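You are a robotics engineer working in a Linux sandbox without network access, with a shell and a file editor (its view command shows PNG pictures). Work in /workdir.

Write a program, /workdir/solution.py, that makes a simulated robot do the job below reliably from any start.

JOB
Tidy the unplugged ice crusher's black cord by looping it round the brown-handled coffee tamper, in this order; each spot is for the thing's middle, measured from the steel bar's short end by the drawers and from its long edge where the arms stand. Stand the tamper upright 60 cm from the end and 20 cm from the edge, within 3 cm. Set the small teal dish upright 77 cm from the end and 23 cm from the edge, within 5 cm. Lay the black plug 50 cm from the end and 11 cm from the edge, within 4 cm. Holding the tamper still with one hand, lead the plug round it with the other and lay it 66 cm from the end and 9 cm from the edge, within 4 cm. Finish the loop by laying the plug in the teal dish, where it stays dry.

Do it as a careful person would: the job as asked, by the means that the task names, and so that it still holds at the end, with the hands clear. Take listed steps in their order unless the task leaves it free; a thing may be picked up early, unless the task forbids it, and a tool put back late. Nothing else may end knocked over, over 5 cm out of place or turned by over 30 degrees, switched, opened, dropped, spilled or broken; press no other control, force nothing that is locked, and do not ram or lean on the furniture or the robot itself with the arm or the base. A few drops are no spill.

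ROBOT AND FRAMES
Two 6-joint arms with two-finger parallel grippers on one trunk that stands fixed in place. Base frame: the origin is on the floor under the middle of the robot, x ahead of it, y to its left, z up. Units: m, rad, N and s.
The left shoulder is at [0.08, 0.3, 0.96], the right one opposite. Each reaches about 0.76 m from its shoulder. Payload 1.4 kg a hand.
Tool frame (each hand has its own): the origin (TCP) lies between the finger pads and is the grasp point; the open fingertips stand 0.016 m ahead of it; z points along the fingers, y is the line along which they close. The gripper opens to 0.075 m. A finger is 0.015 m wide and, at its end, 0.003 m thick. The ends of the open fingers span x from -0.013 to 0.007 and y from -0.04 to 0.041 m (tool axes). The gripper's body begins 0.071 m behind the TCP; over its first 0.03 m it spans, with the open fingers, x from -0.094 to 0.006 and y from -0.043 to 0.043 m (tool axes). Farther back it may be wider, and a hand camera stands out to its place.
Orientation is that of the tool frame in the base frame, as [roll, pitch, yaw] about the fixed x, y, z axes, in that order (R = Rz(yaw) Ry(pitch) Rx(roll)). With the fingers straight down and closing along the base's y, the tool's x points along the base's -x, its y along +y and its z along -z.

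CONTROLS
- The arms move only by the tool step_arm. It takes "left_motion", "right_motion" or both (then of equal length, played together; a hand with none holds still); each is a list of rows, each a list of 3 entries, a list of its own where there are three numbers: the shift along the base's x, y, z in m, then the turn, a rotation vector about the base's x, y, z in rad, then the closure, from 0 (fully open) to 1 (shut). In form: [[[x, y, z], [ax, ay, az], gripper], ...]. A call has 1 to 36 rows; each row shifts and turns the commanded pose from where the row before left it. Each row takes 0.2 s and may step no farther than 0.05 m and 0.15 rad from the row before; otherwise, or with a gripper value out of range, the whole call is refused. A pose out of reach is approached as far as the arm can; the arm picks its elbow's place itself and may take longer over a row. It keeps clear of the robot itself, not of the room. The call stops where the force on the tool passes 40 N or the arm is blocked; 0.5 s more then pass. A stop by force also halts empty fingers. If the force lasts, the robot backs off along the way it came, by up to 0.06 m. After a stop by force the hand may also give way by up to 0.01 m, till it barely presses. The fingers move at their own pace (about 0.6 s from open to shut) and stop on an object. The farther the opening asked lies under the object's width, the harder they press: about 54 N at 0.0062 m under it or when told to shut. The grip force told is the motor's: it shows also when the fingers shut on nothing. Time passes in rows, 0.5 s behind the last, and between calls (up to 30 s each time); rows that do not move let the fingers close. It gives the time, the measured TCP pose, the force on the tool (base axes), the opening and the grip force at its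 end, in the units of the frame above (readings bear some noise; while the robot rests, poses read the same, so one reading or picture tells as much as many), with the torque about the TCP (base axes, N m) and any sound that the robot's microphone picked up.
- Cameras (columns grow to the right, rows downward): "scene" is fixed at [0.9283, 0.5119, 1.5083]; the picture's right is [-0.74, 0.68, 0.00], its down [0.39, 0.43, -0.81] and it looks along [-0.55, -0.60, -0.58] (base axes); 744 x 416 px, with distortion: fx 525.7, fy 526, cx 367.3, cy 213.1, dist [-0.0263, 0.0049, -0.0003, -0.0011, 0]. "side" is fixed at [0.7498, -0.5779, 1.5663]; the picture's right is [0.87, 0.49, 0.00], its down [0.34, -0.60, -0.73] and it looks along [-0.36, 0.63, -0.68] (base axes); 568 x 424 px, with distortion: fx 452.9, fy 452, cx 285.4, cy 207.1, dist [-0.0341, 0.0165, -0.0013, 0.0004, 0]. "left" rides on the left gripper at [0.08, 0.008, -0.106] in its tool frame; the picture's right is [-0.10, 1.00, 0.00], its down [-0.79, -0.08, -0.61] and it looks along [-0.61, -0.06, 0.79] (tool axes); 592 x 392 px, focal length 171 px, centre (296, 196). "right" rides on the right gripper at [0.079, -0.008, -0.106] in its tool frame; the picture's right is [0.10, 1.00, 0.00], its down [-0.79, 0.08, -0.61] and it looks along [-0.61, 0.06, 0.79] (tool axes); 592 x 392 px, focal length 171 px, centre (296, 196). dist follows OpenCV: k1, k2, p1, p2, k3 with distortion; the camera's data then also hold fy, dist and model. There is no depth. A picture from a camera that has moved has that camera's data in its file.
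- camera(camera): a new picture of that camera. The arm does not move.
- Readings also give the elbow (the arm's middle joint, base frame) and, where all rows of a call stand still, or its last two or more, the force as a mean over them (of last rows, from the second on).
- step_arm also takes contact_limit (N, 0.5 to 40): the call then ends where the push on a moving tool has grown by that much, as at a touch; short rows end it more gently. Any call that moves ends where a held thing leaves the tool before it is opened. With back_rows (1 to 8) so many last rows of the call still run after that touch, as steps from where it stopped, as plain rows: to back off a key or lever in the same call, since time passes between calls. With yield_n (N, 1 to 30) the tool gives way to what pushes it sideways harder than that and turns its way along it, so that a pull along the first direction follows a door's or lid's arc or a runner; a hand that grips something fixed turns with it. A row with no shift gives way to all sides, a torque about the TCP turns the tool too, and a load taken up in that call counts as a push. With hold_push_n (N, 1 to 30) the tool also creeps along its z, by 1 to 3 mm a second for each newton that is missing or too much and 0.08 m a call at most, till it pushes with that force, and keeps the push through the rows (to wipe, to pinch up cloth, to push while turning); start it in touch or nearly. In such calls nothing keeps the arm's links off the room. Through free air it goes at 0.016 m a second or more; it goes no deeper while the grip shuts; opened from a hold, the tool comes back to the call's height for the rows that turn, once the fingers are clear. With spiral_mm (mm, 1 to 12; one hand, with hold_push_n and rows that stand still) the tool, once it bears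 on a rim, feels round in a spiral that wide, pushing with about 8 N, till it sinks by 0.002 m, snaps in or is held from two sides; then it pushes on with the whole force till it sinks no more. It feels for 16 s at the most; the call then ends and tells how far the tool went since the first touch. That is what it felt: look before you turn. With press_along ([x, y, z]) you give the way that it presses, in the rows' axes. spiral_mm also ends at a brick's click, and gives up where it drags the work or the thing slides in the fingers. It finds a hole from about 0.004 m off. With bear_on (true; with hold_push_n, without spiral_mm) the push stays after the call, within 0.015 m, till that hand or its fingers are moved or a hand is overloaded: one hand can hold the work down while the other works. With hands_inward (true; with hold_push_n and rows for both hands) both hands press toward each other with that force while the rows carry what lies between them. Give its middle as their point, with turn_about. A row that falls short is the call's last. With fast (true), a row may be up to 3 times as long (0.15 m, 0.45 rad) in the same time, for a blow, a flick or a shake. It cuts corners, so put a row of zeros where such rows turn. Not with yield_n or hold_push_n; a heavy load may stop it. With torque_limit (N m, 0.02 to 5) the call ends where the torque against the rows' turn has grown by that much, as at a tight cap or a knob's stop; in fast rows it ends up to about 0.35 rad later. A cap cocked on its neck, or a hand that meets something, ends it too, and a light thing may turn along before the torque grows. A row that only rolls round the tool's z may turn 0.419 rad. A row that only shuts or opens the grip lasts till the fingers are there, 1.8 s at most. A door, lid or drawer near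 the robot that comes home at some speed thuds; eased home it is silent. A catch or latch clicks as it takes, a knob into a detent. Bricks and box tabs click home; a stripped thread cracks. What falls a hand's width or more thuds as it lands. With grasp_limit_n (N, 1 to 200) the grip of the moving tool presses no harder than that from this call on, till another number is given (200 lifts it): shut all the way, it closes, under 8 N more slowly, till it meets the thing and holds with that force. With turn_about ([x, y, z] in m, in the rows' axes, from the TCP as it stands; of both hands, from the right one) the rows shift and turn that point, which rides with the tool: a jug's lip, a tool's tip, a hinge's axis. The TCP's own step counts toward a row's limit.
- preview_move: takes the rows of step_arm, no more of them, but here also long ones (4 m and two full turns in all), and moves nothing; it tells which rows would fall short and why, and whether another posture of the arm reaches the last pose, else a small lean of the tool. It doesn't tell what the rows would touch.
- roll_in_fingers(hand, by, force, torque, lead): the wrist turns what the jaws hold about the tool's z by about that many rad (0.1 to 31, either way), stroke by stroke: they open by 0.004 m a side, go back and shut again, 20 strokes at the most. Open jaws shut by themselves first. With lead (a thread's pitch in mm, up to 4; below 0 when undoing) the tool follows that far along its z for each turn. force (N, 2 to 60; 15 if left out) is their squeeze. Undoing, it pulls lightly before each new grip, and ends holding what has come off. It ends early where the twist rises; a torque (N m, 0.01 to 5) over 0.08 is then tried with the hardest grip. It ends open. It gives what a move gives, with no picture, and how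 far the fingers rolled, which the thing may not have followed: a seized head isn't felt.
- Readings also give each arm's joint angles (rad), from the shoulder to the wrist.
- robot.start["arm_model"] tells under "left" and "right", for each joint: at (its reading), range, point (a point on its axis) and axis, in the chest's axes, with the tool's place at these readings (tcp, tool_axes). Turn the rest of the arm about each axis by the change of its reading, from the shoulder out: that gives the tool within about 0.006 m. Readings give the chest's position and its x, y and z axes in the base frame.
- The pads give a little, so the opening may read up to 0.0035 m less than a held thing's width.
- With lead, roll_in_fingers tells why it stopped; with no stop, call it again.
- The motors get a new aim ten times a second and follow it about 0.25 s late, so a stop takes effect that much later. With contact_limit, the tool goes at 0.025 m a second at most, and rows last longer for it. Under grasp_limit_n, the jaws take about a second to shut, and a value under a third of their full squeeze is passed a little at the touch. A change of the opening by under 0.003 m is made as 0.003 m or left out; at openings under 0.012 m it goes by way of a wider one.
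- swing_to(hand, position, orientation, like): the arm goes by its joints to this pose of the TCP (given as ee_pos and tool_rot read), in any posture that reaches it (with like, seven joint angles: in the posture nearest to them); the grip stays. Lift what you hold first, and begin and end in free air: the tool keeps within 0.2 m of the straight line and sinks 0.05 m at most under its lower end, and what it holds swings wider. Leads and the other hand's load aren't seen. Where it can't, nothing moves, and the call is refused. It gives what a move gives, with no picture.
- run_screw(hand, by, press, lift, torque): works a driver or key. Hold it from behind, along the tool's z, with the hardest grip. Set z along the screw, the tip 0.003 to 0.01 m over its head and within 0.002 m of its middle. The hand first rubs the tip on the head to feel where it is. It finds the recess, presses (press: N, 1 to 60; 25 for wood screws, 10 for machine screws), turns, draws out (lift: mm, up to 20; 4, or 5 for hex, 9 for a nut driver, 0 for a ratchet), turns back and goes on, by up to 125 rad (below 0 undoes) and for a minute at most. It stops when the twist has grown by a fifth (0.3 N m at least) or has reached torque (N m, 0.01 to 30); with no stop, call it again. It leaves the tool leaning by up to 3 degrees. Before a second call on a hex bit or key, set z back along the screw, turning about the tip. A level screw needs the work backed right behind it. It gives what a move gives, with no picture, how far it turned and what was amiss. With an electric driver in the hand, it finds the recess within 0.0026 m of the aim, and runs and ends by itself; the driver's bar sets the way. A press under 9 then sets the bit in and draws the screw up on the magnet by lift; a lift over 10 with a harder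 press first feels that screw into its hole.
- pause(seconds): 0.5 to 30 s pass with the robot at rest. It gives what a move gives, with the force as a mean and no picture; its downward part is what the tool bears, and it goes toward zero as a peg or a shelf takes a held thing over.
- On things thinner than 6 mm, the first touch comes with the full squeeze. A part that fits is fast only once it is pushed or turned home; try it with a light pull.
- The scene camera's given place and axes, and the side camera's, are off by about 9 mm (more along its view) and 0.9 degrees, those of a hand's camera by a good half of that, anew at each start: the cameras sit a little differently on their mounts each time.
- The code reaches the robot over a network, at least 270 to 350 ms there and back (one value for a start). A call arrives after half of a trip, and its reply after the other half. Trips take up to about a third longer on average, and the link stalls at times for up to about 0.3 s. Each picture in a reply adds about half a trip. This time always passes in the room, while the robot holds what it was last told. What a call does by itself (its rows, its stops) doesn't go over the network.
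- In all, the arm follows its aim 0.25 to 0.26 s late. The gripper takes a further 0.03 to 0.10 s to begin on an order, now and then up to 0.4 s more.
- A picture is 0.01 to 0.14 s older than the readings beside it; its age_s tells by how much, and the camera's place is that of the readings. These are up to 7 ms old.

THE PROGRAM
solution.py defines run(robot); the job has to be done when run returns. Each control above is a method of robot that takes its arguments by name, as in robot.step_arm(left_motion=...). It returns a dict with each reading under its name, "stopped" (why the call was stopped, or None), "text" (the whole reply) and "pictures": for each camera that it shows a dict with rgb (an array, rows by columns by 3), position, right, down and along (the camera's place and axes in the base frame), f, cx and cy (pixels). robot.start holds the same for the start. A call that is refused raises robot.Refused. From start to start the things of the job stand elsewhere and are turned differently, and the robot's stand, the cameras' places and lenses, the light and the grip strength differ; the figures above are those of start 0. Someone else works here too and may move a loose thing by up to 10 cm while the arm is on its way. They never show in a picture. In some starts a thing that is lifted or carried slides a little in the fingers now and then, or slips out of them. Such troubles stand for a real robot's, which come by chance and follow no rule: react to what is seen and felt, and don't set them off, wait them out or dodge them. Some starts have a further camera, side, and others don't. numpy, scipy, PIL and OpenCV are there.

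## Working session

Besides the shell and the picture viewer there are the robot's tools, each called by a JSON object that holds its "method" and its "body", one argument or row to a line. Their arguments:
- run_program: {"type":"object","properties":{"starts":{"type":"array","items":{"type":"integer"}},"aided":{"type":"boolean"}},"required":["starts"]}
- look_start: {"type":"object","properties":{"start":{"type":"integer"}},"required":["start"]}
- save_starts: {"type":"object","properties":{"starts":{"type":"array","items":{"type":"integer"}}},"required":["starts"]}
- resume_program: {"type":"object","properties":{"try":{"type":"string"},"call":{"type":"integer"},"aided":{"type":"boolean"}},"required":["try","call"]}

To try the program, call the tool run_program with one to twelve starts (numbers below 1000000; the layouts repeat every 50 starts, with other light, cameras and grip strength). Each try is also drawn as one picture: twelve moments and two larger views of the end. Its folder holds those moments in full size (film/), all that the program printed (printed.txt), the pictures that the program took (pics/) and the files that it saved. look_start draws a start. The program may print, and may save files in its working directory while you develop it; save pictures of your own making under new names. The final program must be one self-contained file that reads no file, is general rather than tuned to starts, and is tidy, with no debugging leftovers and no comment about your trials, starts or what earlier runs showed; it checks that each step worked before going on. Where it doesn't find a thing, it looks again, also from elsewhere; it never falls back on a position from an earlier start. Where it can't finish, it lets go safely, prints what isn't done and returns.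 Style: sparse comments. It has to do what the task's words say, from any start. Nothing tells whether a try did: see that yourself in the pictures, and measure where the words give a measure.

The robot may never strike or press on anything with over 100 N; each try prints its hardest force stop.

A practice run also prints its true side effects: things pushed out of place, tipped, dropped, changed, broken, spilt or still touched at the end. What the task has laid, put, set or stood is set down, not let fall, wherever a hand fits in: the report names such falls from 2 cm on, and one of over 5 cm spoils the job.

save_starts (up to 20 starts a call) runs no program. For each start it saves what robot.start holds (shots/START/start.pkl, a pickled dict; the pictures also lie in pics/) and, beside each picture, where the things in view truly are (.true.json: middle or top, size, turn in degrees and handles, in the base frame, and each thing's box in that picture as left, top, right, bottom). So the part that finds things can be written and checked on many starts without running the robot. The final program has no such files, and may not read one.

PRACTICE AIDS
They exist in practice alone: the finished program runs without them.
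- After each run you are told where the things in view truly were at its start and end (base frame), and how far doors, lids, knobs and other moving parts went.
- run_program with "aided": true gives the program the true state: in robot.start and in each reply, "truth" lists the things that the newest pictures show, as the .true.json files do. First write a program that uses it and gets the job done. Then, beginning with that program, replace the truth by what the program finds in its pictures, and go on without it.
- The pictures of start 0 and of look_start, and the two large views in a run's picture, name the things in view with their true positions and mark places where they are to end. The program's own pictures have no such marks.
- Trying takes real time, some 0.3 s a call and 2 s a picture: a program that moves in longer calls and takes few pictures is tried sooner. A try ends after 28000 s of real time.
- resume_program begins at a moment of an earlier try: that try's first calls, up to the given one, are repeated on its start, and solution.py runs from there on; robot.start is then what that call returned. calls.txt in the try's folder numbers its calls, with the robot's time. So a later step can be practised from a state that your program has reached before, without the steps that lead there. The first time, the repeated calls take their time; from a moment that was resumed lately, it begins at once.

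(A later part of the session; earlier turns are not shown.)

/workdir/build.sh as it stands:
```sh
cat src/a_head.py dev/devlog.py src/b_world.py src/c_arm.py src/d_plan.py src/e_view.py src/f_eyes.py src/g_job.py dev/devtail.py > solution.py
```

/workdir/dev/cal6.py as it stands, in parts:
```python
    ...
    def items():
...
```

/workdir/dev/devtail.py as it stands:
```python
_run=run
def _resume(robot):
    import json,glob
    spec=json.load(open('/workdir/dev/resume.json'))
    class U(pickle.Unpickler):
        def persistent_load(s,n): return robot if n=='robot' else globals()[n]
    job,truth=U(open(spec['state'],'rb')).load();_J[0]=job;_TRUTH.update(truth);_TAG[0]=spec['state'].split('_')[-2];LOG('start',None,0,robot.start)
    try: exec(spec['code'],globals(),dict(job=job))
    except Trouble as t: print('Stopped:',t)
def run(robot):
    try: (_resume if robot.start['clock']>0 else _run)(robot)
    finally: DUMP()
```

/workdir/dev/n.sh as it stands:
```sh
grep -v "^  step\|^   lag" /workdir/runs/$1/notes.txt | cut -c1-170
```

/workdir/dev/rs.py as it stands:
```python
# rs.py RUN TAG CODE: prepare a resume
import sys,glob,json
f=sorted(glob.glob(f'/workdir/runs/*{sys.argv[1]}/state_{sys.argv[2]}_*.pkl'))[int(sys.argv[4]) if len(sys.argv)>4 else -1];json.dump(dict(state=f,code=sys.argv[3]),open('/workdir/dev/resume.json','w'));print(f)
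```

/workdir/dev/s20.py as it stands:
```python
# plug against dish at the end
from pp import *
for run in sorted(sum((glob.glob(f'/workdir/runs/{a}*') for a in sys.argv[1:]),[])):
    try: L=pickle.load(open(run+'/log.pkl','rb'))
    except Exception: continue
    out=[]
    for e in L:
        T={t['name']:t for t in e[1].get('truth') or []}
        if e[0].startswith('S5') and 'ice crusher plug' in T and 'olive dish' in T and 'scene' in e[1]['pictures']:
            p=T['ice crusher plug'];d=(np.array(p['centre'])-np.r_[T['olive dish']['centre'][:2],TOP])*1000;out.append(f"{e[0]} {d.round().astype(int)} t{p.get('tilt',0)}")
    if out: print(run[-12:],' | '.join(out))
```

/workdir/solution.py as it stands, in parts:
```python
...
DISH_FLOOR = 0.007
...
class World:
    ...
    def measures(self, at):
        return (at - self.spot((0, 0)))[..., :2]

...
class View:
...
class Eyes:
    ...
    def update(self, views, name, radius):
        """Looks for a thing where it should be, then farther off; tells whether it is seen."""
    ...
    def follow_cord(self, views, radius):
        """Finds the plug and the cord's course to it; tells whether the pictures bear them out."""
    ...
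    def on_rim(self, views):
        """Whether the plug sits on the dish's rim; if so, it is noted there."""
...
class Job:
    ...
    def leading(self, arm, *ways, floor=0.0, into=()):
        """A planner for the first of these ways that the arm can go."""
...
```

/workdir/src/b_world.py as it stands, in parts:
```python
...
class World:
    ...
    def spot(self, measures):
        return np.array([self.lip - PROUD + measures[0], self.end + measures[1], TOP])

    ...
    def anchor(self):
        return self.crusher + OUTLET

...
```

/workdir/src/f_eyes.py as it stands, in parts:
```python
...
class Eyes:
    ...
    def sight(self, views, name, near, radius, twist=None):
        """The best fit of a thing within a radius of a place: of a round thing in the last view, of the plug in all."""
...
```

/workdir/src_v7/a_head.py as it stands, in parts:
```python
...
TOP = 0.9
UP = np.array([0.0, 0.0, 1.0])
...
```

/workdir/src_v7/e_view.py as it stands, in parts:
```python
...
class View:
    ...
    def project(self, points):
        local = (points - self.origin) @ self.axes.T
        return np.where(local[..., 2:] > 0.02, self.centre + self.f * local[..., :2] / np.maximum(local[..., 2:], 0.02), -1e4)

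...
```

View /workdir/runs/037_start233/film.png

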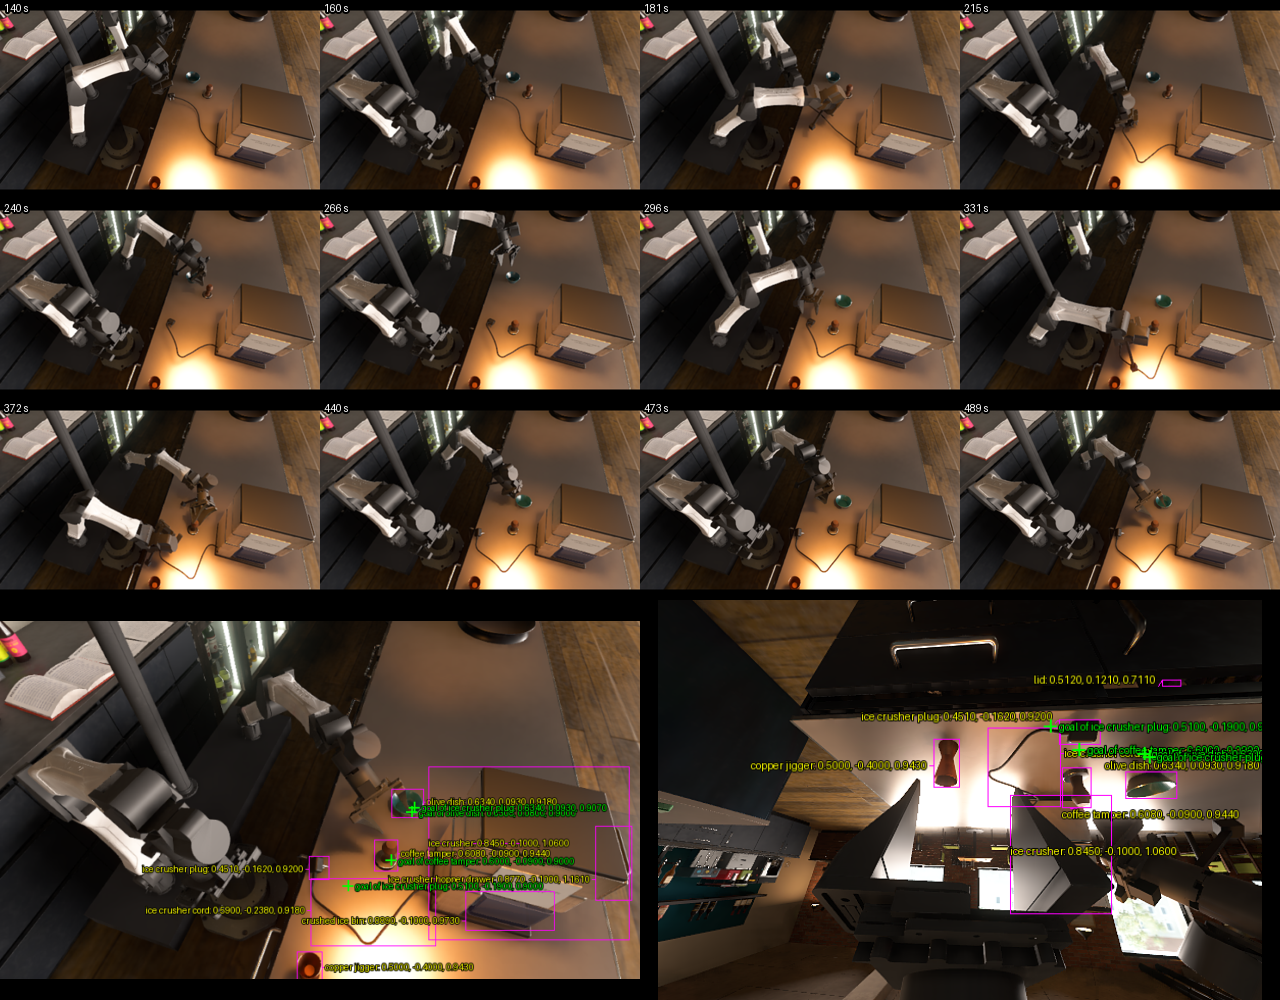

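```bash
cd /workdir; cat dev/saw.py | head -30; python3 dev/saw.py 037_start233 5 6 7
```

```text
# saw.py RUN KSPEC [ncol]: hand pictures with what the program found in them
from pp import *
run=sys.argv[1];L=pickle.load(open(f'/workdir/runs/{run}/log.pkl','rb'));C=pickle.load(open(f'/workdir/runs/{run}/cal.pkl','rb'))
ks=[k for p in sys.argv[2].split(',') for k in (range(int(p.split('-')[0]),int(p.split('-')[1])+1) if '-' in p[1:] else [int(p)%len(L)]) if k<len(L)]
ims=[];sc=float(os.environ.get('SC',.85))
for k in ks:
    cam,pic=next(iter(L[k][1]['pictures'].items()))
    im=(255*(pic['rgb']/255.)**.7).astype(np.uint8)
    if k in C:
        c=C[k];w=View(dict(pic,position=c['origin'],right=c['axes'][0],down=c['axes'][1],along=c['axes'][2]));im=cv2.resize(im,None,fx=sc,fy=sc,interpolation=cv2.INTER_CUBIC);txt=''
        dot=lambda q,col:cv2.circle(im,tuple(np.round(((q+.5)*sc-.5)*16).astype(int)),12,col,-1,cv2.LINE_AA,4)
        for s in c['saw']:
            txt+=f" {s['name']} {s['score']:.2f}"
            if s['score']<=0.05: continue
            if s['name']=='plug':
                for q,g in zip(*[a[0] for a in PLUG.template(w,s['middle'][None],s['axes'][None])]):
                    if abs(g).sum()>0: dot(q,(0,255,0))
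            else:
                for parts in SHAPES[s['name']]:
                    for q in w.outline([p+s['at'] for p in parts],24)[0]: dot(q,(0,255,255))
            if s['course'] is not None:
                for q in w.project(s['course']): dot(q,(255,0,255))
        im=im[::-1,::-1].copy()
    else:
        if os.environ.get('NOSCENE'): continue
        txt='';im=cv2.resize(im[60:360,130:583] if cam=='scene' else im,(int(592*sc),int(392*sc)))
    cv2.putText(im,f"{k} {cam} {L[k][0]}{txt}",(3,14),0,.5,(255,255,0),1);ims.append(im)
save('/workdir/view/m.png',tile(ims,int(sys.argv[3]) if len(sys.argv)>3 else 3))
```

View /workdir/view/m.png

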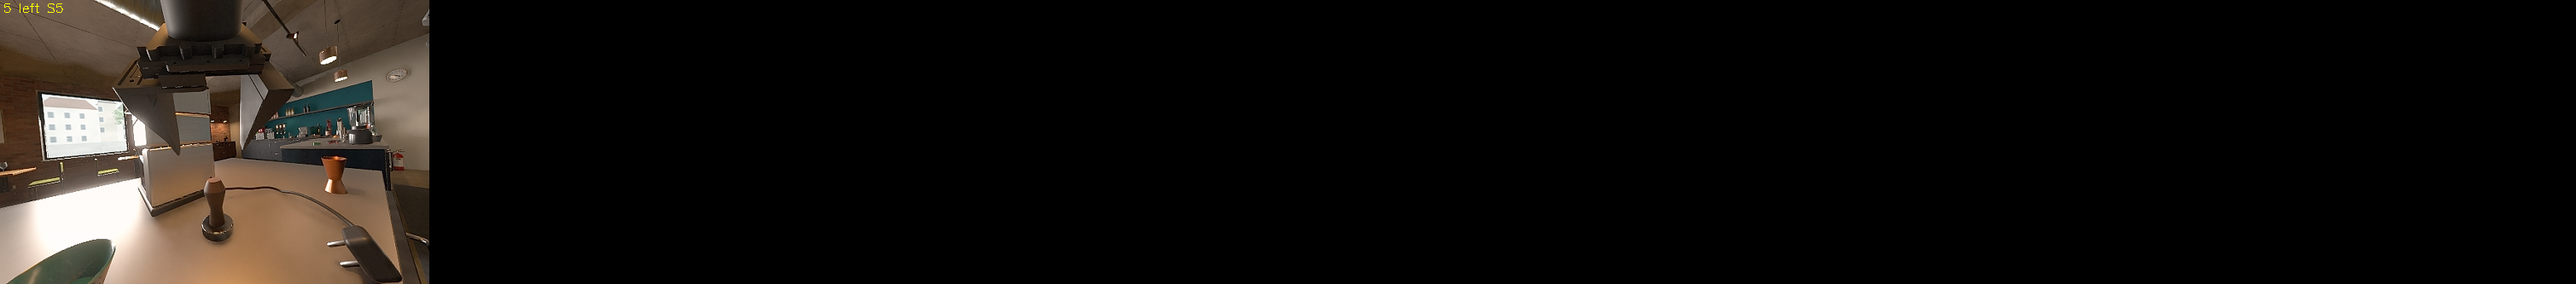

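```bash
cd /workdir; SC=1 python3 dev/saw.py 037_start233 5-7 2
```

```text
(no output)
```

View /workdir/view/m.png

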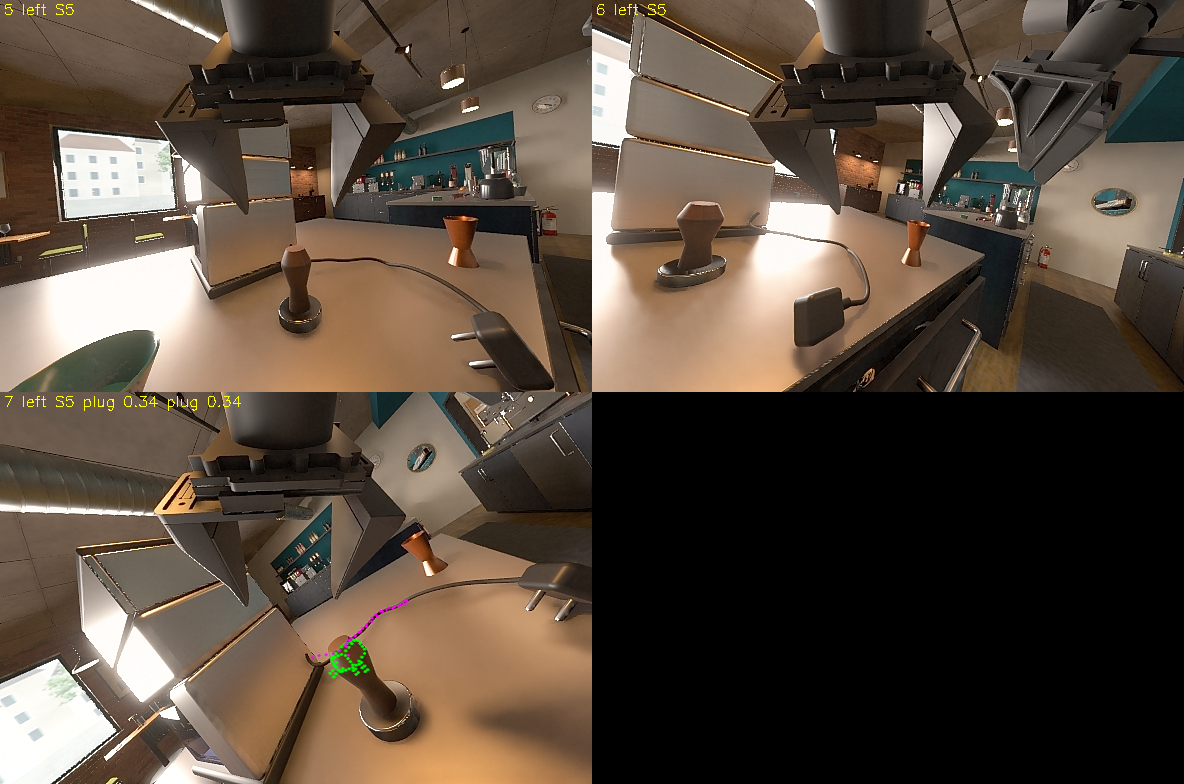

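```bash
cd /workdir; python3 dev/rs.py 035_start234 S5 "job.things['dish'].at=job.things['dish'].at+[.022,-.02,0];job.lay_in_dish()"
```

```text
/workdir/runs/035_start234/state_S5_225.pkl
```

{"method": "resume_program", "body": {
  "try": "035_start234",
  "call": 225,
  "aided": true
}}

```text
start 234: the program ran to its end; ended at 458 s after 25 calls; force stops 0; side effects: none; picture: runs/038_start234/film.png
truly, at the start (base frame, m): coffee tamper middle [0.474, -0.038, 0.944], turned -155.0 degrees; steel bar top top [0.73, 0.45, 0.9], turned -90.0 degrees; olive dish middle [0.563, 0.309, 0.918], turned -43.0 degrees; ice crusher plug middle [0.504, -0.317, 0.921], turned 139.0 degrees; copper jigger middle [0.45, -0.4, 0.943], turned 90.0 degrees; ice crusher cord middle [0.575, -0.155, 0.914]; spoon drawer middle [0.573, -0.4, 0.722], slid to 0.0 (shut 0.0, open 0.46); juice carton middle [0.462, 0.328, 0.596], turned -89.0 degrees; juice carton middle [0.465, 0.238, 0.596], turned -92.0 degrees; juice carton middle [0.462, 0.121, 0.596], turned -93.0 degrees; ice maker flap middle [0.341, 0.665, 0.671], turned to -0.0 degrees (shut 0.0, open 95.0); juice cupboard door middle [0.36, 0.139, 0.474], turned to 0.0 degrees (shut 0.0, open 105.0)
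truly, at the end (base frame, m): coffee tamper middle [0.559, -0.089, 0.944], turned -173.0 degrees; steel bar top top [0.73, 0.45, 0.9], turned -90.0 degrees; olive dish middle [0.574, 0.087, 0.918], turned -45.0 degrees; ice crusher plug middle [0.567, 0.082, 0.925], turned -54.0 degrees; copper jigger middle [0.45, -0.4, 0.943], turned 90.0 degrees; ice crusher cord middle [0.554, -0.079, 0.936]; ice crusher middle [0.795, -0.1, 1.06], turned 90.0 degrees; ice crusher hopper drawer middle [0.827, -0.1, 1.161], slid to 0.0 (shut 0.0, open 0.17); crushed ice bin middle [0.839, -0.1, 0.973], turned 90.0 degrees; teaspoon middle [0.442, -0.275, 0.692], turned -78.0 degrees
truly, parts that move: spoon drawer slides from 0 (shut) to 460 (open) mm: 0 at the start, 0 to 0 on the way, 0 at the end; ice maker flap turns from 0 (shut) to 95 (open) degrees: -0 at the start, -0 to -0 on the way, -0 at the end; juice cupboard door turns from 0 (shut) to 105 (open) degrees: 0 at the start, 0 to 0 on the way, 0 at the end; ice crusher hopper drawer slides from 0 (shut) to 170 (open) mm: 0 at the start, 0 to 0 on the way, 0 at the end; napkin drawer slides from 0 (shut) to 460 (open) mm: 0 at the start, 0 to 0 on the way, 0 at the end
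arch [218 610] 80
S5 [259 758] th -115 true [212 775  25] tamper [204 604] dish [219 780]
```

```bash
cd /workdir; sh dev/n.sh 038_start234 | head -50; cd dev; python3 s20.py 038
```

```text
twists [ -92.  -92.  -92. -112. -112.] lean [0. 0. 0. 0. 0.] 3.887
plan plug left 3.887 tilt 52.0 y [ 0.06  0.87 -0.49]
saw 1 plug 0.35 [ 95 659] was [ 92 665] -95 err [ 5. -7.]
saw 4 tamper 0.47 [201 601] was [203 602]  err [-0.  0.]
saw 4 dish 0.36 [222 776] was [251 761]  err [ 5. -1.]
saw 5 plug 0.32 [211 771] was None -125 err [ 2. -1.]
rim 0.772 inside 1.234 support 0.576
S5 [259 758] th -115 true [212 775  25] tamper [204 604] dish [219 780]
wrap 248.0 0.038
038_start234 S5 down [ 25 -11  46] t46 | S5 [-7 -5 25] t51
```

```bash
cd /workdir; python3 dev/rs.py 035_start234 S5 "
real=job.things['dish'].at;job.things['dish'].at=real+[.012,-.04,0];f=job.plug_in_dish
def g():
    job.things['dish'].at=real;job.plug_in_dish=f;return f()
job.plug_in_dish=g;job.lay_in_dish()"; sed -i "s/try: exec(spec\['code'\],globals(),dict(job=job))/try: exec(spec['code'],dict(globals(),job=job))/" dev/devtail.py; sh build.sh
```

```text
/workdir/runs/035_start234/state_S5_225.pkl
```

{"method": "resume_program", "body": {
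  "try": "035_start234",
  "call": 225,
  "aided": true
}}

```text
start 234: the program ran to its end; ended at 458 s after 26 calls; force stops 0; side effects: none; picture: runs/039_start234/film.png
truly, at the start (base frame, m): coffee tamper middle [0.474, -0.038, 0.944], turned -155.0 degrees; steel bar top top [0.73, 0.45, 0.9], turned -90.0 degrees; olive dish middle [0.563, 0.309, 0.918], turned -43.0 degrees; ice crusher plug middle [0.504, -0.317, 0.921], turned 139.0 degrees; copper jigger middle [0.45, -0.4, 0.943], turned 90.0 degrees; ice crusher cord middle [0.575, -0.155, 0.914]; spoon drawer middle [0.573, -0.4, 0.722], slid to 0.0 (shut 0.0, open 0.46); juice carton middle [0.462, 0.328, 0.596], turned -89.0 degrees; juice carton middle [0.465, 0.238, 0.596], turned -92.0 degrees; juice carton middle [0.462, 0.121, 0.596], turned -93.0 degrees; ice maker flap middle [0.341, 0.665, 0.671], turned to -0.0 degrees (shut 0.0, open 95.0); juice cupboard door middle [0.36, 0.139, 0.474], turned to 0.0 degrees (shut 0.0, open 105.0)
truly, at the end (base frame, m): coffee tamper middle [0.559, -0.089, 0.944], turned -173.0 degrees; steel bar top top [0.73, 0.45, 0.9], turned -90.0 degrees; olive dish middle [0.573, 0.099, 0.918], turned -25.0 degrees; ice crusher plug middle [0.564, 0.092, 0.927], turned -39.0 degrees; copper jigger middle [0.45, -0.4, 0.943], turned 90.0 degrees; ice crusher cord middle [0.549, -0.074, 0.928]; ice crusher middle [0.795, -0.1, 1.06], turned 90.0 degrees; ice crusher hopper drawer middle [0.827, -0.1, 1.161], slid to 0.0 (shut 0.0, open 0.17); crushed ice bin middle [0.839, -0.1, 0.973], turned 90.0 degrees; teaspoon middle [0.442, -0.275, 0.692], turned -78.0 degrees
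truly, parts that move: spoon drawer slides from 0 (shut) to 460 (open) mm: 0 at the start, 0 to 0 on the way, 0 at the end; ice maker flap turns from 0 (shut) to 95 (open) degrees: -0 at the start, -0 to -0 on the way, -0 at the end; juice cupboard door turns from 0 (shut) to 105 (open) degrees: 0 at the start, 0 to 0 on the way, 0 at the end; ice crusher hopper drawer slides from 0 (shut) to 170 (open) mm: 0 at the start, 0 to 0 on the way, 0 at the end
arch [207 599] 66
S5 [243 738] th -114 true [209 785  27] tamper [204 604] dish [218 792]
```

```bash
cd /workdir; sh dev/n.sh 039_start234 | head -50; cd dev; python3 s20.py 039
```

```text
twists [ -92.  -92.  -92. -112. -112.] lean [0. 0. 0. 0. 0.] 3.887
plan plug left 3.887 tilt 52.0 y [ 0.06  0.87 -0.49]
saw 1 plug 0.44 [103 660] was [ 92 665] -94 err [12. -6.]
saw 4 tamper 0.51 [202 601] was [203 602]  err [ 1. -0.]
saw 4 dish 0.4 [213 788] was [229 781]  err [-2. -1.]
saw 5 plug 0.28 [216 778] was None -125 err [10. -4.]
rim 0.814 inside 1.249 support 0.573
S5 [243 738] th -114 true [209 785  27] tamper [204 604] dish [218 792]
wrap 247.0 0.029
039_start234 S5 down [ 11 -28  37] t48 | S5 [-9 -7 27] t14
```

```bash
cd /workdir; cat > dev/s22.py <<'E'
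import sys,os,pickle,types,time
os.chdir('/tmp');g={'__name__':'sol'};exec(open('/workdir/solution.py').read(),g);globals().update({k:v for k,v in g.items() if not k.startswith('__')})
def load(f):
    class U(pickle.Unpickler):
        def persistent_load(s,n): return None if n=='robot' else g[n]
    job,truth=U(open(f,'rb')).load();g['_J'][0]=job;g['SAW']=lambda *a:None;return job
def logged(run,ks):
    L=pickle.load(open(run+'/log.pkl','rb'));C=pickle.load(open(run+'/cal.pkl','rb'));V=[]
    for k in ks:
        p=next(iter(L[k][1]['pictures'].values()));v=C[k];w=View(dict(p,position=v['origin'],right=v['axes'][0],down=v['axes'][1],along=v['axes'][2]));w.clear=np.unpackbits(v['clear']).reshape(392,592).astype(np.float32);V.append(w)
    return V
if __name__=='__main__':
    run='/workdir/runs/036_start233';job=load(run+'/state_S5_151.pkl');V=logged(run,(39,40))
    print(job.eyes.on_rim(V),job.things['plug']);print(job.eyes.follow_cord(V,.13),job.things['plug'].at,job.things['plug'].score)
    way=[((0.15,0.75),0.045,-90,0.2),(job.world.measures(job.things["dish"].at),0.045,-115,1.5)]
    m=job.leading(job.left,way,way[1:],floor=DISH_FLOOR+.008,into=("dish",))(job.things['plug']);print(m.cost,m.p.round(3),m.R[0].round(2))
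E
OMP_NUM_THREADS=1 python3 dev/s22.py
```

```text
True Thing(name='plug', at=array([0.65927477, 0.06487211, 0.92155937]), score=np.float64(0.34861212811006065), middle=array([0.65490325, 0.06575599, 0.95256606]), axes=array([[ 0.50438381,  0.73065009, -0.46016022],
       [-0.79102982,  0.6046614 ,  0.09303993],
       [ 0.34622075,  0.31707262,  0.88294742]]), twist=np.float64(-2.4502675344140066), bite=None)
True [0.66092265 0.06137693 0.92417131] 0.4234763128915068
3.3716110276633615 [[0.649 0.076 0.962]
 [0.649 0.076 0.983]
 [0.626 0.075 0.983]
 [0.603 0.074 0.983]
 [0.581 0.072 0.983]
 [0.559 0.071 0.983]
 [0.539 0.071 0.983]
 [0.557 0.079 0.983]
 [0.576 0.086 0.983]
 [0.596 0.096 0.983]
 [0.615 0.104 0.983]
 [0.615 0.104 0.968]
 [0.615 0.104 0.953]] [[-0.09  0.91  0.41]
 [ 0.58  0.39 -0.72]
 [-0.81  0.17 -0.56]]
```

{"method": "run_program", "body": {
  "starts": [239,240,241,242,243,244],
  "aided": true
}}

```text
start 239: the program ran to its end; ended at 513 s after 264 calls; force stops 0; side effects: none; picture: runs/040_start239/film.png
truly, at the start (base frame, m): coffee tamper middle [0.478, -0.123, 0.944], turned 162.0 degrees; steel bar top top [0.78, 0.4, 0.9], turned -90.0 degrees; olive dish middle [0.544, 0.148, 0.918], turned -107.0 degrees; ice crusher plug middle [0.526, -0.353, 0.921], turned -176.0 degrees; copper jigger middle [0.5, -0.45, 0.943], turned 90.0 degrees; ice crusher cord middle [0.591, -0.19, 0.914]; spoon drawer middle [0.623, -0.45, 0.722], slid to 0.0 (shut 0.0, open 0.46); ice maker flap middle [0.391, 0.615, 0.671], turned to -0.0 degrees (shut 0.0, open 95.0)
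truly, at the end (base frame, m): coffee tamper middle [0.608, -0.144, 0.944], turned 121.0 degrees; steel bar top top [0.78, 0.4, 0.9], turned -90.0 degrees; olive dish middle [0.634, 0.034, 0.918], turned -126.0 degrees; ice crusher plug middle [0.63, 0.029, 0.925], turned -47.0 degrees; copper jigger middle [0.5, -0.45, 0.943], turned 90.0 degrees; ice crusher cord middle [0.612, -0.148, 0.924]; lid middle [0.512, 0.278, 0.711], turned -89.0 degrees
truly, parts that move: spoon drawer slides from 0 (shut) to 460 (open) mm: 0 at the start, 0 to 0 on the way, 0 at the end; ice maker flap turns from 0 (shut) to 95 (open) degrees: -0 at the start, -0 to -0 on the way, -0 at the end; ice crusher hopper drawer slides from 0 (shut) to 170 (open) mm: 0 at the start, 0 to 0 on the way, 0 at the end; napkin drawer slides from 0 (shut) to 460 (open) mm: 0 at the start, 0 to 0 on the way, 0 at the end
start [119 389] th 94 true [121 390  21]
hand0 [ 56 750] th -25 true [ 55 752  21]
bend [ 83 584] th -89 true [ 84 588  21]
carry d pose is now the measured one
arch [188 496] 42
arch [208 599] 50
S3 [113 492] th -59 true [113 495  21]
S4 [ 72 656] th -73 true [ 71 658  20]
S5 [225 776] th -113 true [225 772  25] tamper [203 599] dish [229 777]

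start 240: the program ran to its end; ended at 467 s after 243 calls; force stops 0; side effects: none; picture: runs/040_start240/film.png
truly, at the start (base frame, m): coffee tamper middle [0.455, -0.053, 0.944], turned -26.0 degrees; steel bar top top [0.73, 0.45, 0.9], turned -90.0 degrees; olive dish middle [0.554, 0.17, 0.918], turned -143.0 degrees; ice crusher plug middle [0.472, -0.33, 0.921], turned 140.0 degrees; copper jigger middle [0.45, -0.4, 0.943], turned 90.0 degrees; ice crusher cord middle [0.552, -0.167, 0.915]; spoon drawer middle [0.573, -0.4, 0.722], slid to 0.0 (shut 0.0, open 0.46); juice carton middle [0.462, 0.328, 0.596], turned -89.0 degrees; juice carton middle [0.465, 0.238, 0.596], turned -92.0 degrees; juice carton middle [0.462, 0.121, 0.596], turned -93.0 degrees; ice maker flap middle [0.341, 0.665, 0.671], turned to -0.0 degrees (shut 0.0, open 95.0); juice cupboard door middle [0.36, 0.139, 0.474], turned to 0.0 degrees (shut 0.0, open 105.0)
truly, at the end (base frame, m): coffee tamper middle [0.562, -0.095, 0.944], turned -26.0 degrees; steel bar top top [0.73, 0.45, 0.9], turned -90.0 degrees; olive dish middle [0.584, 0.091, 0.918], turned -139.0 degrees; ice crusher plug middle [0.583, 0.082, 0.927], turned -28.0 degrees; copper jigger middle [0.45, -0.4, 0.943], turned 90.0 degrees; ice crusher cord middle [0.556, -0.079, 0.924]; teaspoon middle [0.442, -0.275, 0.692], turned -78.0 degrees
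truly, parts that move: spoon drawer slides from 0 (shut) to 460 (open) mm: 0 at the start, 0 to 0 on the way, 0 at the end; ice maker flap turns from 0 (shut) to 95 (open) degrees: -0 at the start, -0 to -0 on the way, -0 at the end; juice cupboard door turns from 0 (shut) to 105 (open) degrees: 0 at the start, 0 to 0 on the way, 0 at the end; ice crusher hopper drawer slides from 0 (shut) to 170 (open) mm: 0 at the start, 0 to 0 on the way, 0 at the end
start [118 362] th 49 true [117 363  21]
hand0 [ 54 754] th -43 true [ 55 753  21]
bend [ 81 591] th -92 true [ 83 593  21]
arch [214 616] 48
S3 [113 498] th -70 true [111 499  21]
S4 [ 74 667] th -92 true [ 80 669  21]
S5 [228 787] th -100 true [228 775  27] tamper [207 598] dish [229 784]

start 241: the program ran to its end; ended at 719 s after 412 calls; force stops 0; side effects: none; picture: runs/040_start241/film.png
truly, at the start (base frame, m): coffee tamper middle [0.494, 0.091, 0.944], turned 85.0 degrees; steel bar top top [0.78, 0.4, 0.9], turned -90.0 degrees; olive dish middle [0.547, 0.253, 0.918], turned 129.0 degrees; ice crusher plug middle [0.562, -0.31, 0.921], turned -171.0 degrees; copper jigger middle [0.5, -0.45, 0.943], turned 90.0 degrees; ice crusher cord middle [0.609, -0.163, 0.916]; spoon drawer middle [0.623, -0.45, 0.722], slid to 0.0 (shut 0.0, open 0.46); ice maker flap middle [0.391, 0.615, 0.671], turned to -0.0 degrees (shut 0.0, open 95.0)
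truly, at the end (base frame, m): coffee tamper middle [0.602, -0.153, 0.944], turned 67.0 degrees; steel bar top top [0.78, 0.4, 0.9], turned -90.0 degrees; olive dish middle [0.631, 0.029, 0.918], turned 137.0 degrees; ice crusher plug middle [0.626, 0.031, 0.926], turned -106.0 degrees; copper jigger middle [0.5, -0.45, 0.943], turned 90.0 degrees; ice crusher cord middle [0.618, -0.149, 0.924]; lid middle [0.512, 0.278, 0.711], turned -89.0 degrees
truly, parts that move: spoon drawer slides from 0 (shut) to 460 (open) mm: 0 at the start, 0 to 0 on the way, 0 at the end; ice maker flap turns from 0 (shut) to 95 (open) degrees: -0 at the start, -0 to -0 on the way, -0 at the end; ice crusher hopper drawer slides from 0 (shut) to 170 (open) mm: 0 at the start, 0 to 0 on the way, 0 at the end; napkin drawer slides from 0 (shut) to 460 (open) mm: 0 at the start, 0 to 0 on the way, 0 at the end
start [163 435] th 98 true [157 433  21]
hand0 [ 56 750] th -25 true [ 56 746  21]
bend [ 85 585] th -77 true [ 85 581  21]
arch [218 602] 46
S3 [117 493] th -51 true [115 489  20]
S4 [ 72 662] th -64 true [ 70 660  20]
S5 [229 781] th -94 true [221 774  26] tamper [197 590] dish [226 772]

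start 242: the program ran to its end; ended at 158 s after 56 calls; force stops 0; side effects: none; picture: runs/040_start242/film.png
truly, at the start (base frame, m): coffee tamper middle [0.473, 0.023, 0.944], turned -47.0 degrees; steel bar top top [0.73, 0.5, 0.9], turned -90.0 degrees; olive dish middle [0.604, 0.247, 0.918], turned 84.0 degrees; ice crusher plug middle [0.51, -0.287, 0.921], turned 75.0 degrees; copper jigger middle [0.45, -0.35, 0.943], turned 90.0 degrees; spoon drawer middle [0.573, -0.35, 0.722], slid to 0.0 (shut 0.0, open 0.46); juice carton middle [0.465, 0.288, 0.596], turned -92.0 degrees; juice carton middle [0.462, 0.378, 0.596], turned -89.0 degrees; juice carton middle [0.462, 0.171, 0.596], turned -93.0 degrees; ice crusher cord middle [0.663, -0.237, 0.916]; juice cupboard door middle [0.36, 0.189, 0.474], turned to 0.0 degrees (shut 0.0, open 105.0)
truly, at the end (base frame, m): coffee tamper middle [0.479, 0.303, 0.944], turned -48.0 degrees; steel bar top top [0.73, 0.5, 0.9], turned -90.0 degrees; olive dish middle [0.604, 0.247, 0.918], turned 84.0 degrees; ice crusher plug middle [0.51, -0.287, 0.921], turned 75.0 degrees; copper jigger middle [0.45, -0.35, 0.943], turned 90.0 degrees; ice crusher cord middle [0.663, -0.237, 0.916]; teaspoon middle [0.442, -0.225, 0.692], turned -78.0 degrees
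truly, parts that move: spoon drawer slides from 0 (shut) to 460 (open) mm: 0 at the start, 0 to 0 on the way, 0 at the end; juice cupboard door turns from 0 (shut) to 105 (open) degrees: 0 at the start, 0 to 0 on the way, 0 at the end; ice crusher hopper drawer slides from 0 (shut) to 170 (open) mm: 0 at the start, 0 to 0 on the way, 0 at the end
start [ 13 560] th -14 true [155 356  21]
Stopped: the left hand can't move the plug
Not done: stand the tamper; set the dish; lay the plug on its first spot; lead it round the tamper; lay it in the dish

start 243: the program ran to its end; ended at 516 s after 274 calls; force stops 0; side effects: none; picture: runs/040_start243/film.png
truly, at the start (base frame, m): coffee tamper middle [0.413, -0.03, 0.944], turned -6.0 degrees; steel bar top top [0.73, 0.45, 0.9], turned -90.0 degrees; olive dish middle [0.467, 0.172, 0.918], turned -150.0 degrees; ice crusher plug middle [0.56, -0.258, 0.921], turned -32.0 degrees; copper jigger middle [0.45, -0.4, 0.943], turned 90.0 degrees; ice crusher cord middle [0.612, -0.282, 0.909]; spoon drawer middle [0.573, -0.4, 0.722], slid to 0.0 (shut 0.0, open 0.46); juice carton middle [0.465, 0.238, 0.596], turned -92.0 degrees; ice maker flap middle [0.341, 0.665, 0.671], turned to -0.0 degrees (shut 0.0, open 95.0); juice cupboard door middle [0.36, 0.139, 0.474], turned to 0.0 degrees (shut 0.0, open 105.0)
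truly, at the end (base frame, m): coffee tamper middle [0.553, -0.082, 0.944], turned -6.0 degrees; steel bar top top [0.73, 0.45, 0.9], turned -90.0 degrees; olive dish middle [0.583, 0.101, 0.918], turned -158.0 degrees; ice crusher plug middle [0.579, 0.091, 0.932], turned -11.0 degrees; copper jigger middle [0.45, -0.4, 0.943], turned 90.0 degrees; ice crusher cord middle [0.557, -0.081, 0.916]; teaspoon middle [0.442, -0.275, 0.692], turned -78.0 degrees
truly, parts that move: spoon drawer slides from 0 (shut) to 460 (open) mm: 0 at the start, 0 to 0 on the way, 0 at the end; ice maker flap turns from 0 (shut) to 95 (open) degrees: -0 at the start, -0 to -0 on the way, -0 at the end; juice cupboard door turns from 0 (shut) to 105 (open) degrees: 0 at the start, 0 to 0 on the way, 0 at the end; ice crusher hopper drawer slides from 0 (shut) to 170 (open) mm: 0 at the start, 0 to 0 on the way, 0 at the end
start [207 429] th -121 true [205 435  21]
hand0 [121 659] th -90 true [115 670  20]
hand1 [101 676] th -82 true [ 95 683  20]
bend [ 86 572] th -82 true [ 84 582  21]
arch [205 606] 28
S3 [118 491] th -77 true [114 500  21]
S4 [ 79 668] th -57 true [ 75 675  19]
S5 [234 776] th -114 true [224 784  32] tamper [198 611] dish [228 794]

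start 244: the program ran to its end; ended at 457 s after 250 calls; force stops 0; side effects: none; picture: runs/040_start244/film.png
truly, at the start (base frame, m): coffee tamper middle [0.453, -0.032, 0.944], turned -45.0 degrees; steel bar top top [0.78, 0.4, 0.9], turned -90.0 degrees; olive dish middle [0.584, 0.235, 0.918], turned 33.0 degrees; ice crusher plug middle [0.674, -0.237, 0.92], turned -86.0 degrees; copper jigger middle [0.5, -0.45, 0.943], turned 90.0 degrees; juice carton middle [0.512, 0.278, 0.596], turned -89.0 degrees; ice crusher cord middle [0.633, -0.155, 0.911]; spoon drawer middle [0.623, -0.45, 0.722], slid to 0.0 (shut 0.0, open 0.46); ice maker flap middle [0.391, 0.615, 0.671], turned to -0.0 degrees (shut 0.0, open 95.0); juice carton middle [0.512, 0.071, 0.596], turned -93.0 degrees
truly, at the end (base frame, m): coffee tamper middle [0.61, -0.146, 0.944], turned -61.0 degrees; steel bar top top [0.78, 0.4, 0.9], turned -90.0 degrees; olive dish middle [0.631, 0.037, 0.918], turned 43.0 degrees; ice crusher plug middle [0.626, 0.042, 0.926], turned -70.0 degrees; copper jigger middle [0.5, -0.45, 0.943], turned 90.0 degrees; ice crusher cord middle [0.617, -0.139, 0.936]; lid middle [0.512, 0.278, 0.711], turned -89.0 degrees
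truly, parts that move: spoon drawer slides from 0 (shut) to 460 (open) mm: 0 at the start, 0 to 0 on the way, 0 at the end; ice maker flap turns from 0 (shut) to 95 (open) degrees: -0 at the start, -0 to -0 on the way, -0 at the end; ice crusher hopper drawer slides from 0 (shut) to 170 (open) mm: 0 at the start, 0 to 0 on the way, 0 at the end; napkin drawer slides from 0 (shut) to 460 (open) mm: 0 at the start, 0 to 0 on the way, 0 at the end
start [274 507] th 184 true [269 506  20]
hand0 [ 76 765] th -2 true [ 71 765  21]
bend [ 83 608] th -68 true [ 79 610  18]
arch [216 606] 70
S3 [117 487] th -47 true [113 490  18]
S4 [ 77 674] th -70 true [ 71 671  18]
S5 [228 781] th -112 true [221 785  26] tamper [205 597] dish [226 780]
```

```bash
cd /workdir; sh dev/n.sh 040_start242 | grep -v "^twists\|^bite" | head -50; SC=1 python3 dev/saw.py 040_start242 4-8 2; echo; sh dev/n.sh 040_start241 | grep -v "^twists\|^bite" | awk '/^==/{print} /^plan|missed|carry/{print}' | cut -c1-60 | tr '\n' ';'
```

```text
lips [array([ 0.37      , -0.01770996,  0.9       ]), array([ 0.371     , -0.60508764,  0.9       ]), array([ 0.372     , -0.69842329,  0.9       ])]
edges err [1. 4.]
saw 3 tamper 0.45 [117 661] was None  err [ 0. -1.]
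saw 3 dish 0.5 [247 884] was None  err [-1. -2.]
saw 3 jigger 0.5 [ 97 288] was None  err [ 3. -1.]
== start call 8
saw 6 plug 0.36 [ 14 558] was None -22 err [-140.  206.]
cord -0.12 100 plug -22
saw 6 plug 0.36 [ 14 558] was None -22 err [-140.  206.]
saw 7 plug 0.32 [ 13 560] was [ 14 558] -14 err [-141.  208.]
cord -0.08 92 plug -14
saw 7 plug 0.32 [ 13 560] was None -14 err [-141.  208.]
saw 8 plug 0.27 [325 646] was [ 13 560] -13 err [171. 294.]
saw 9 plug 0.28 [298 927] was [ 13 560] 15 err [144. 575.]
start [ 13 560] th -14 true [155 356  21]
== park call 22
plan tamper left 0.0 tilt 46.0 y [0.105 0.995 0.   ]
saw 11 tamper 0.39 [113 663] was [117 661]  err [-4.  1.]
saw 14 tamper 0.39 [121 942] was [121 941]  err [-2.  0.]
poke [30. 51.] 0.022
== bend call 39
poke [30. 51.] 0.022
plan plug left 8.636 tilt 56.0 y [-0.038  0.994  0.098]
saw 15 plug 0.29 [ 14 571] was [ 13 560] -2 err [-140.  219.]
overhang -0.004 [0.015 0.748]
saw 16 plug 0.21 [117 614] was [ 13 560] -73 err [-37. 262.]
overhang 0.25 [0.015 0.716]
saw 17 plug 0.27 [ -1 413] was [ 13 560] -5 err [-155.   61.]
overhang 0.25 [0.015 0.69 ]
saw 18 plug 0.31 [ -4 442] was [ 13 560] 1 err [-158.   90.]
poke [-10.  30.] 0.027
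plan plug left 4.041 tilt 40.0 y [0.926 0.195 0.324]
saw 19 plug 0.23 [  9 440] was [ -4 442] 5 err [-145.   88.]
overhang 0.25 [0.015 0.59 ]
saw 20 plug 0.19 [  7 408] was [ -4 442] 2 err [-147.   56.]
overhang 0.25 [0.015 0.586]
saw 21 plug 0.26 [148 352] was [ -4 442] 4 err [-6. -0.]
overhang 0.25 [0.015 0.628]
saw 22 plug 0.55 [153 353] was [ -4 442] -21 err [-1.  1.]
way fails
way fails
way fails
way fails
way fails
way fails
way fails
way fails
way fails

== start call 8;== park call 16;plan tamper left 0.0 tilt 46.0 y [0.375 0.927 0.   ];== hand0 call 34;plan plug right 3.393 tilt 12.0 y [-0.971 -0.12  -0.204];== bend call 69;plan plug left 4.632 tilt 32.0 y [ 0.745 -0.479  0.465];== tamper call 110;plan tamper left 0.186 tilt 70.0 y [0.309 0.951 0.   ];== dish call 127;plan dish left 0.023 tilt 27.0 y [-0.878  0.154 -0.454];== S3 call 144;plan plug right 2.967 tilt 56.0 y [-0.115  0.89  -0.442];== S4 call 174;plan tamper left 3.183 tilt 70.0 y [0.914 0.407 0.   ];plan plug right 2.022 tilt 56.0 y [0.521 0.647 0.556];plan plug right 3.552 tilt 56.0 y [ 0.31   0.869 -0.386];plan plug right 2.566 tilt 16.0 y [0.862 0.45  0.232];plan tamper left 3.328 tilt 70.0 y [0.883 0.469 0.   ];plan plug right 2.744 tilt 48.0 y [0.398 0.584 0.707];plan plug right 4.507 tilt 52.0 y [-0.17   0.905  0.39 ];plan plug right 2.955 tilt 48.0 y [-0.272  0.943 -0.191];plan plug right 1.418 tilt 20.0 y [0.564 0.754 0.336];plan tamper left 2.713 tilt 70.0 y [0.883 0.469 0.   ];plan plug right 2.073 tilt 48.0 y [0.564 0.615 0.551];plan plug right 3.095 tilt 56.0 y [-0.499  0.852 -0.162];== S5 call 386;plan plug left 3.143 tilt 56.0 y [0.693 0.681 0.237];
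```

View /workdir/view/m.png

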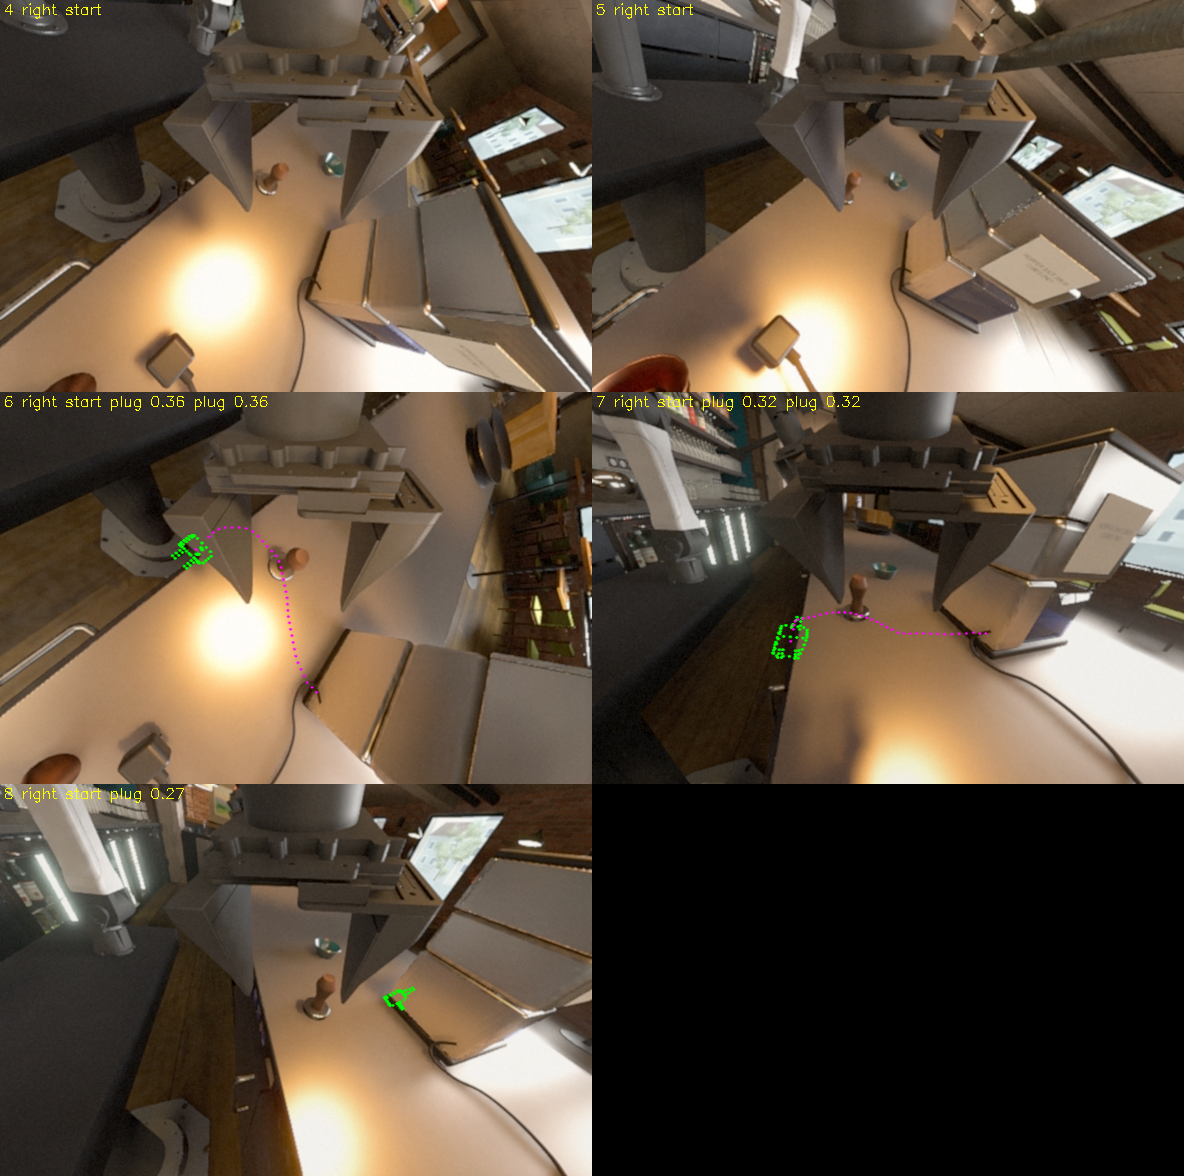

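```bash
cd /workdir; cat > dev/s23.py <<'E'
from s22 import *
run='/workdir/runs/040_start242';job=load(run+'/state_park_22.pkl');V=logged(run,(4,5,6));w=job.world;true=w.spot((.155,.356))
print([v.project(true+.025*UP).round() for v in V])
for vs in (V,V[:2],V[:1],V[1:2],V[2:]):
    p=job.eyes.sight(vs,'plug',true,.03);q=job.eyes.sight(vs,'plug',np.r_[w.anchor[:2],TOP],.465);print(len(vs),round(p.score,2),w.measures(p.at).round(3),round(q.score,2),w.measures(q.at).round(3))
E
OMP_NUM_THREADS=1 python3 dev/s23.py;  sh dev/n.sh 040_start241 | grep -v "^twists\|^bite" | sed -n '/== S4/,/== S5/p' | cut -c1-90 | head -60
```

```text
[array([420.,  41.]), array([410.,  55.]), array([443.,  37.])]
3 0.41 [0.161 0.351] 0.36 [0.014 0.558]
2 0.46 [0.16 0.35] 0.39 [0.164 0.355]
1 0.48 [0.162 0.35 ] 0.48 [0.162 0.35 ]
1 0.47 [0.159 0.354] 0.46 [0.159 0.354]
1 0.37 [0.161 0.349] 0.37 [0.161 0.349]
== S4 call 174
hold gap 0.027 [ 0.382 -0.858 -0.342]
hold gap 0.037 [ 0.382 -0.858 -0.342]
hold gap 0.036 [ 0.382 -0.858 -0.342]
plan tamper left 3.183 tilt 70.0 y [0.914 0.407 0.   ]
saw 44 tamper 0.5 [199 594] was [198 593]  err [1. 0.]
aim [0.07  0.653]
plan plug right 2.022 tilt 56.0 y [0.521 0.647 0.556]
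saw 46 plug 0.56 [120 493] was [117 493] -49 err [4. 1.]
saw 49 plug 0.24 [ 78 666] was [ 73 654] -64 err [5. 2.]
overhang 0.25 [0.015 0.81 ]
saw 50 plug 0.32 [138 639] was [ 73 654] -44 err [ 66. -25.]
S4 [138 639] th -44 true [ 72 661  20]
way fails
way fails
plan plug right 3.552 tilt 56.0 y [ 0.31   0.869 -0.386]
saw 52 plug 0.32 [ 75 666] was [138 639] -64 err [3. 2.]
plan plug right 2.566 tilt 16.0 y [0.862 0.45  0.232]
saw 53 plug 0.45 [ 75 664] was [ 75 666] -61 err [ 3. -0.]
saw 56 plug 0.45 [108 492] was [115 495] -46 err [2. 2.]
S4 [108 492] th -46 true [105 487  20]
hold gap 0.039 [ 0.441 -0.83  -0.342]
hold gap 0.038 [ 0.441 -0.83  -0.342]
hold gap 0.043 [ 0.441 -0.83  -0.342]
plan tamper left 3.328 tilt 70.0 y [0.883 0.469 0.   ]
saw 58 tamper 0.49 [201 593] was [199 594]  err [ 2. -1.]
aim [0.063 0.674]
plan plug right 2.744 tilt 48.0 y [0.398 0.584 0.707]
saw 60 plug 0.52 [113 490] was [108 492] -63 err [8. 0.]
saw 63 plug 0.28 [ 86 693] was [ 66 677] -66 err [5. 1.]
overhang 0.25 [0.015 0.22 ]
saw 64 plug 0.32 [102 711] was [ 66 677] -67 err [21. 19.]
S4 [102 711] th -67 true [ 81 689  20]
way fails
way fails
plan plug right 4.507 tilt 52.0 y [-0.17   0.905  0.39 ]
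saw 66 plug 0.45 [101 700] was [102 711] -73 err [19.  8.]
plan plug right 2.955 tilt 48.0 y [-0.272  0.943 -0.191]
saw 67 plug 0.42 [ 80 694] was [101 700] -67 err [-1.  2.]
saw 70 plug 0.4 [ 94 480] was [115 495] -43 err [1. 0.]
S4 [ 94 480] th -43 true [ 93 477  20]
plan plug right 1.418 tilt 20.0 y [0.564 0.754 0.336]
saw 72 plug 0.47 [ 96 480] was [ 94 480] -48 err [ 3. -0.]
saw 75 plug 0.46 [111 502] was [124 505] -56 err [ 3. -0.]
S4 [111 502] th -56 true [108 499  20]
hold gap 0.037 [ 0.441 -0.83  -0.342]
hold gap 0.045 [ 0.441 -0.83  -0.342]
hold gap 0.041 [ 0.498 -0.797 -0.342]
plan tamper left 2.713 tilt 70.0 y [0.883 0.469 0.   ]
saw 77 tamper 0.49 [200 594] was [201 593]  err [ 2. -0.]
aim [0.057 0.659]
plan plug right 2.073 tilt 48.0 y [0.564 0.615 0.551]
saw 79 plug 0.54 [111 503] was [111 502] -57 err [3. 1.]
saw 82 plug 0.32 [ 63 663] was [ 57 659] -60 err [2. 2.]
S4 [ 63 663] th -60 true [ 60 658  20]
plan plug right 3.095 tilt 56.0 y [-0.499  0.852 -0.162]
saw 84 plug 0.39 [ 63 663] was [ 63 663] -59 err [2. 2.]
saw 87 plug 0.43 [ 69 665] was [ 72 658] -61 err [-2.  2.]
S4 [ 69 665] th -61 true [ 70 660  20]
saw 90 plug 0.51 [ 72 662] was [ 69 665] -64 err [ 2. -1.]
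```

```bash
cd /workdir; SC=.72 python3 dev/saw.py 040_start241 49,50,63,64,66,82 3
```

```text
(no output)
```

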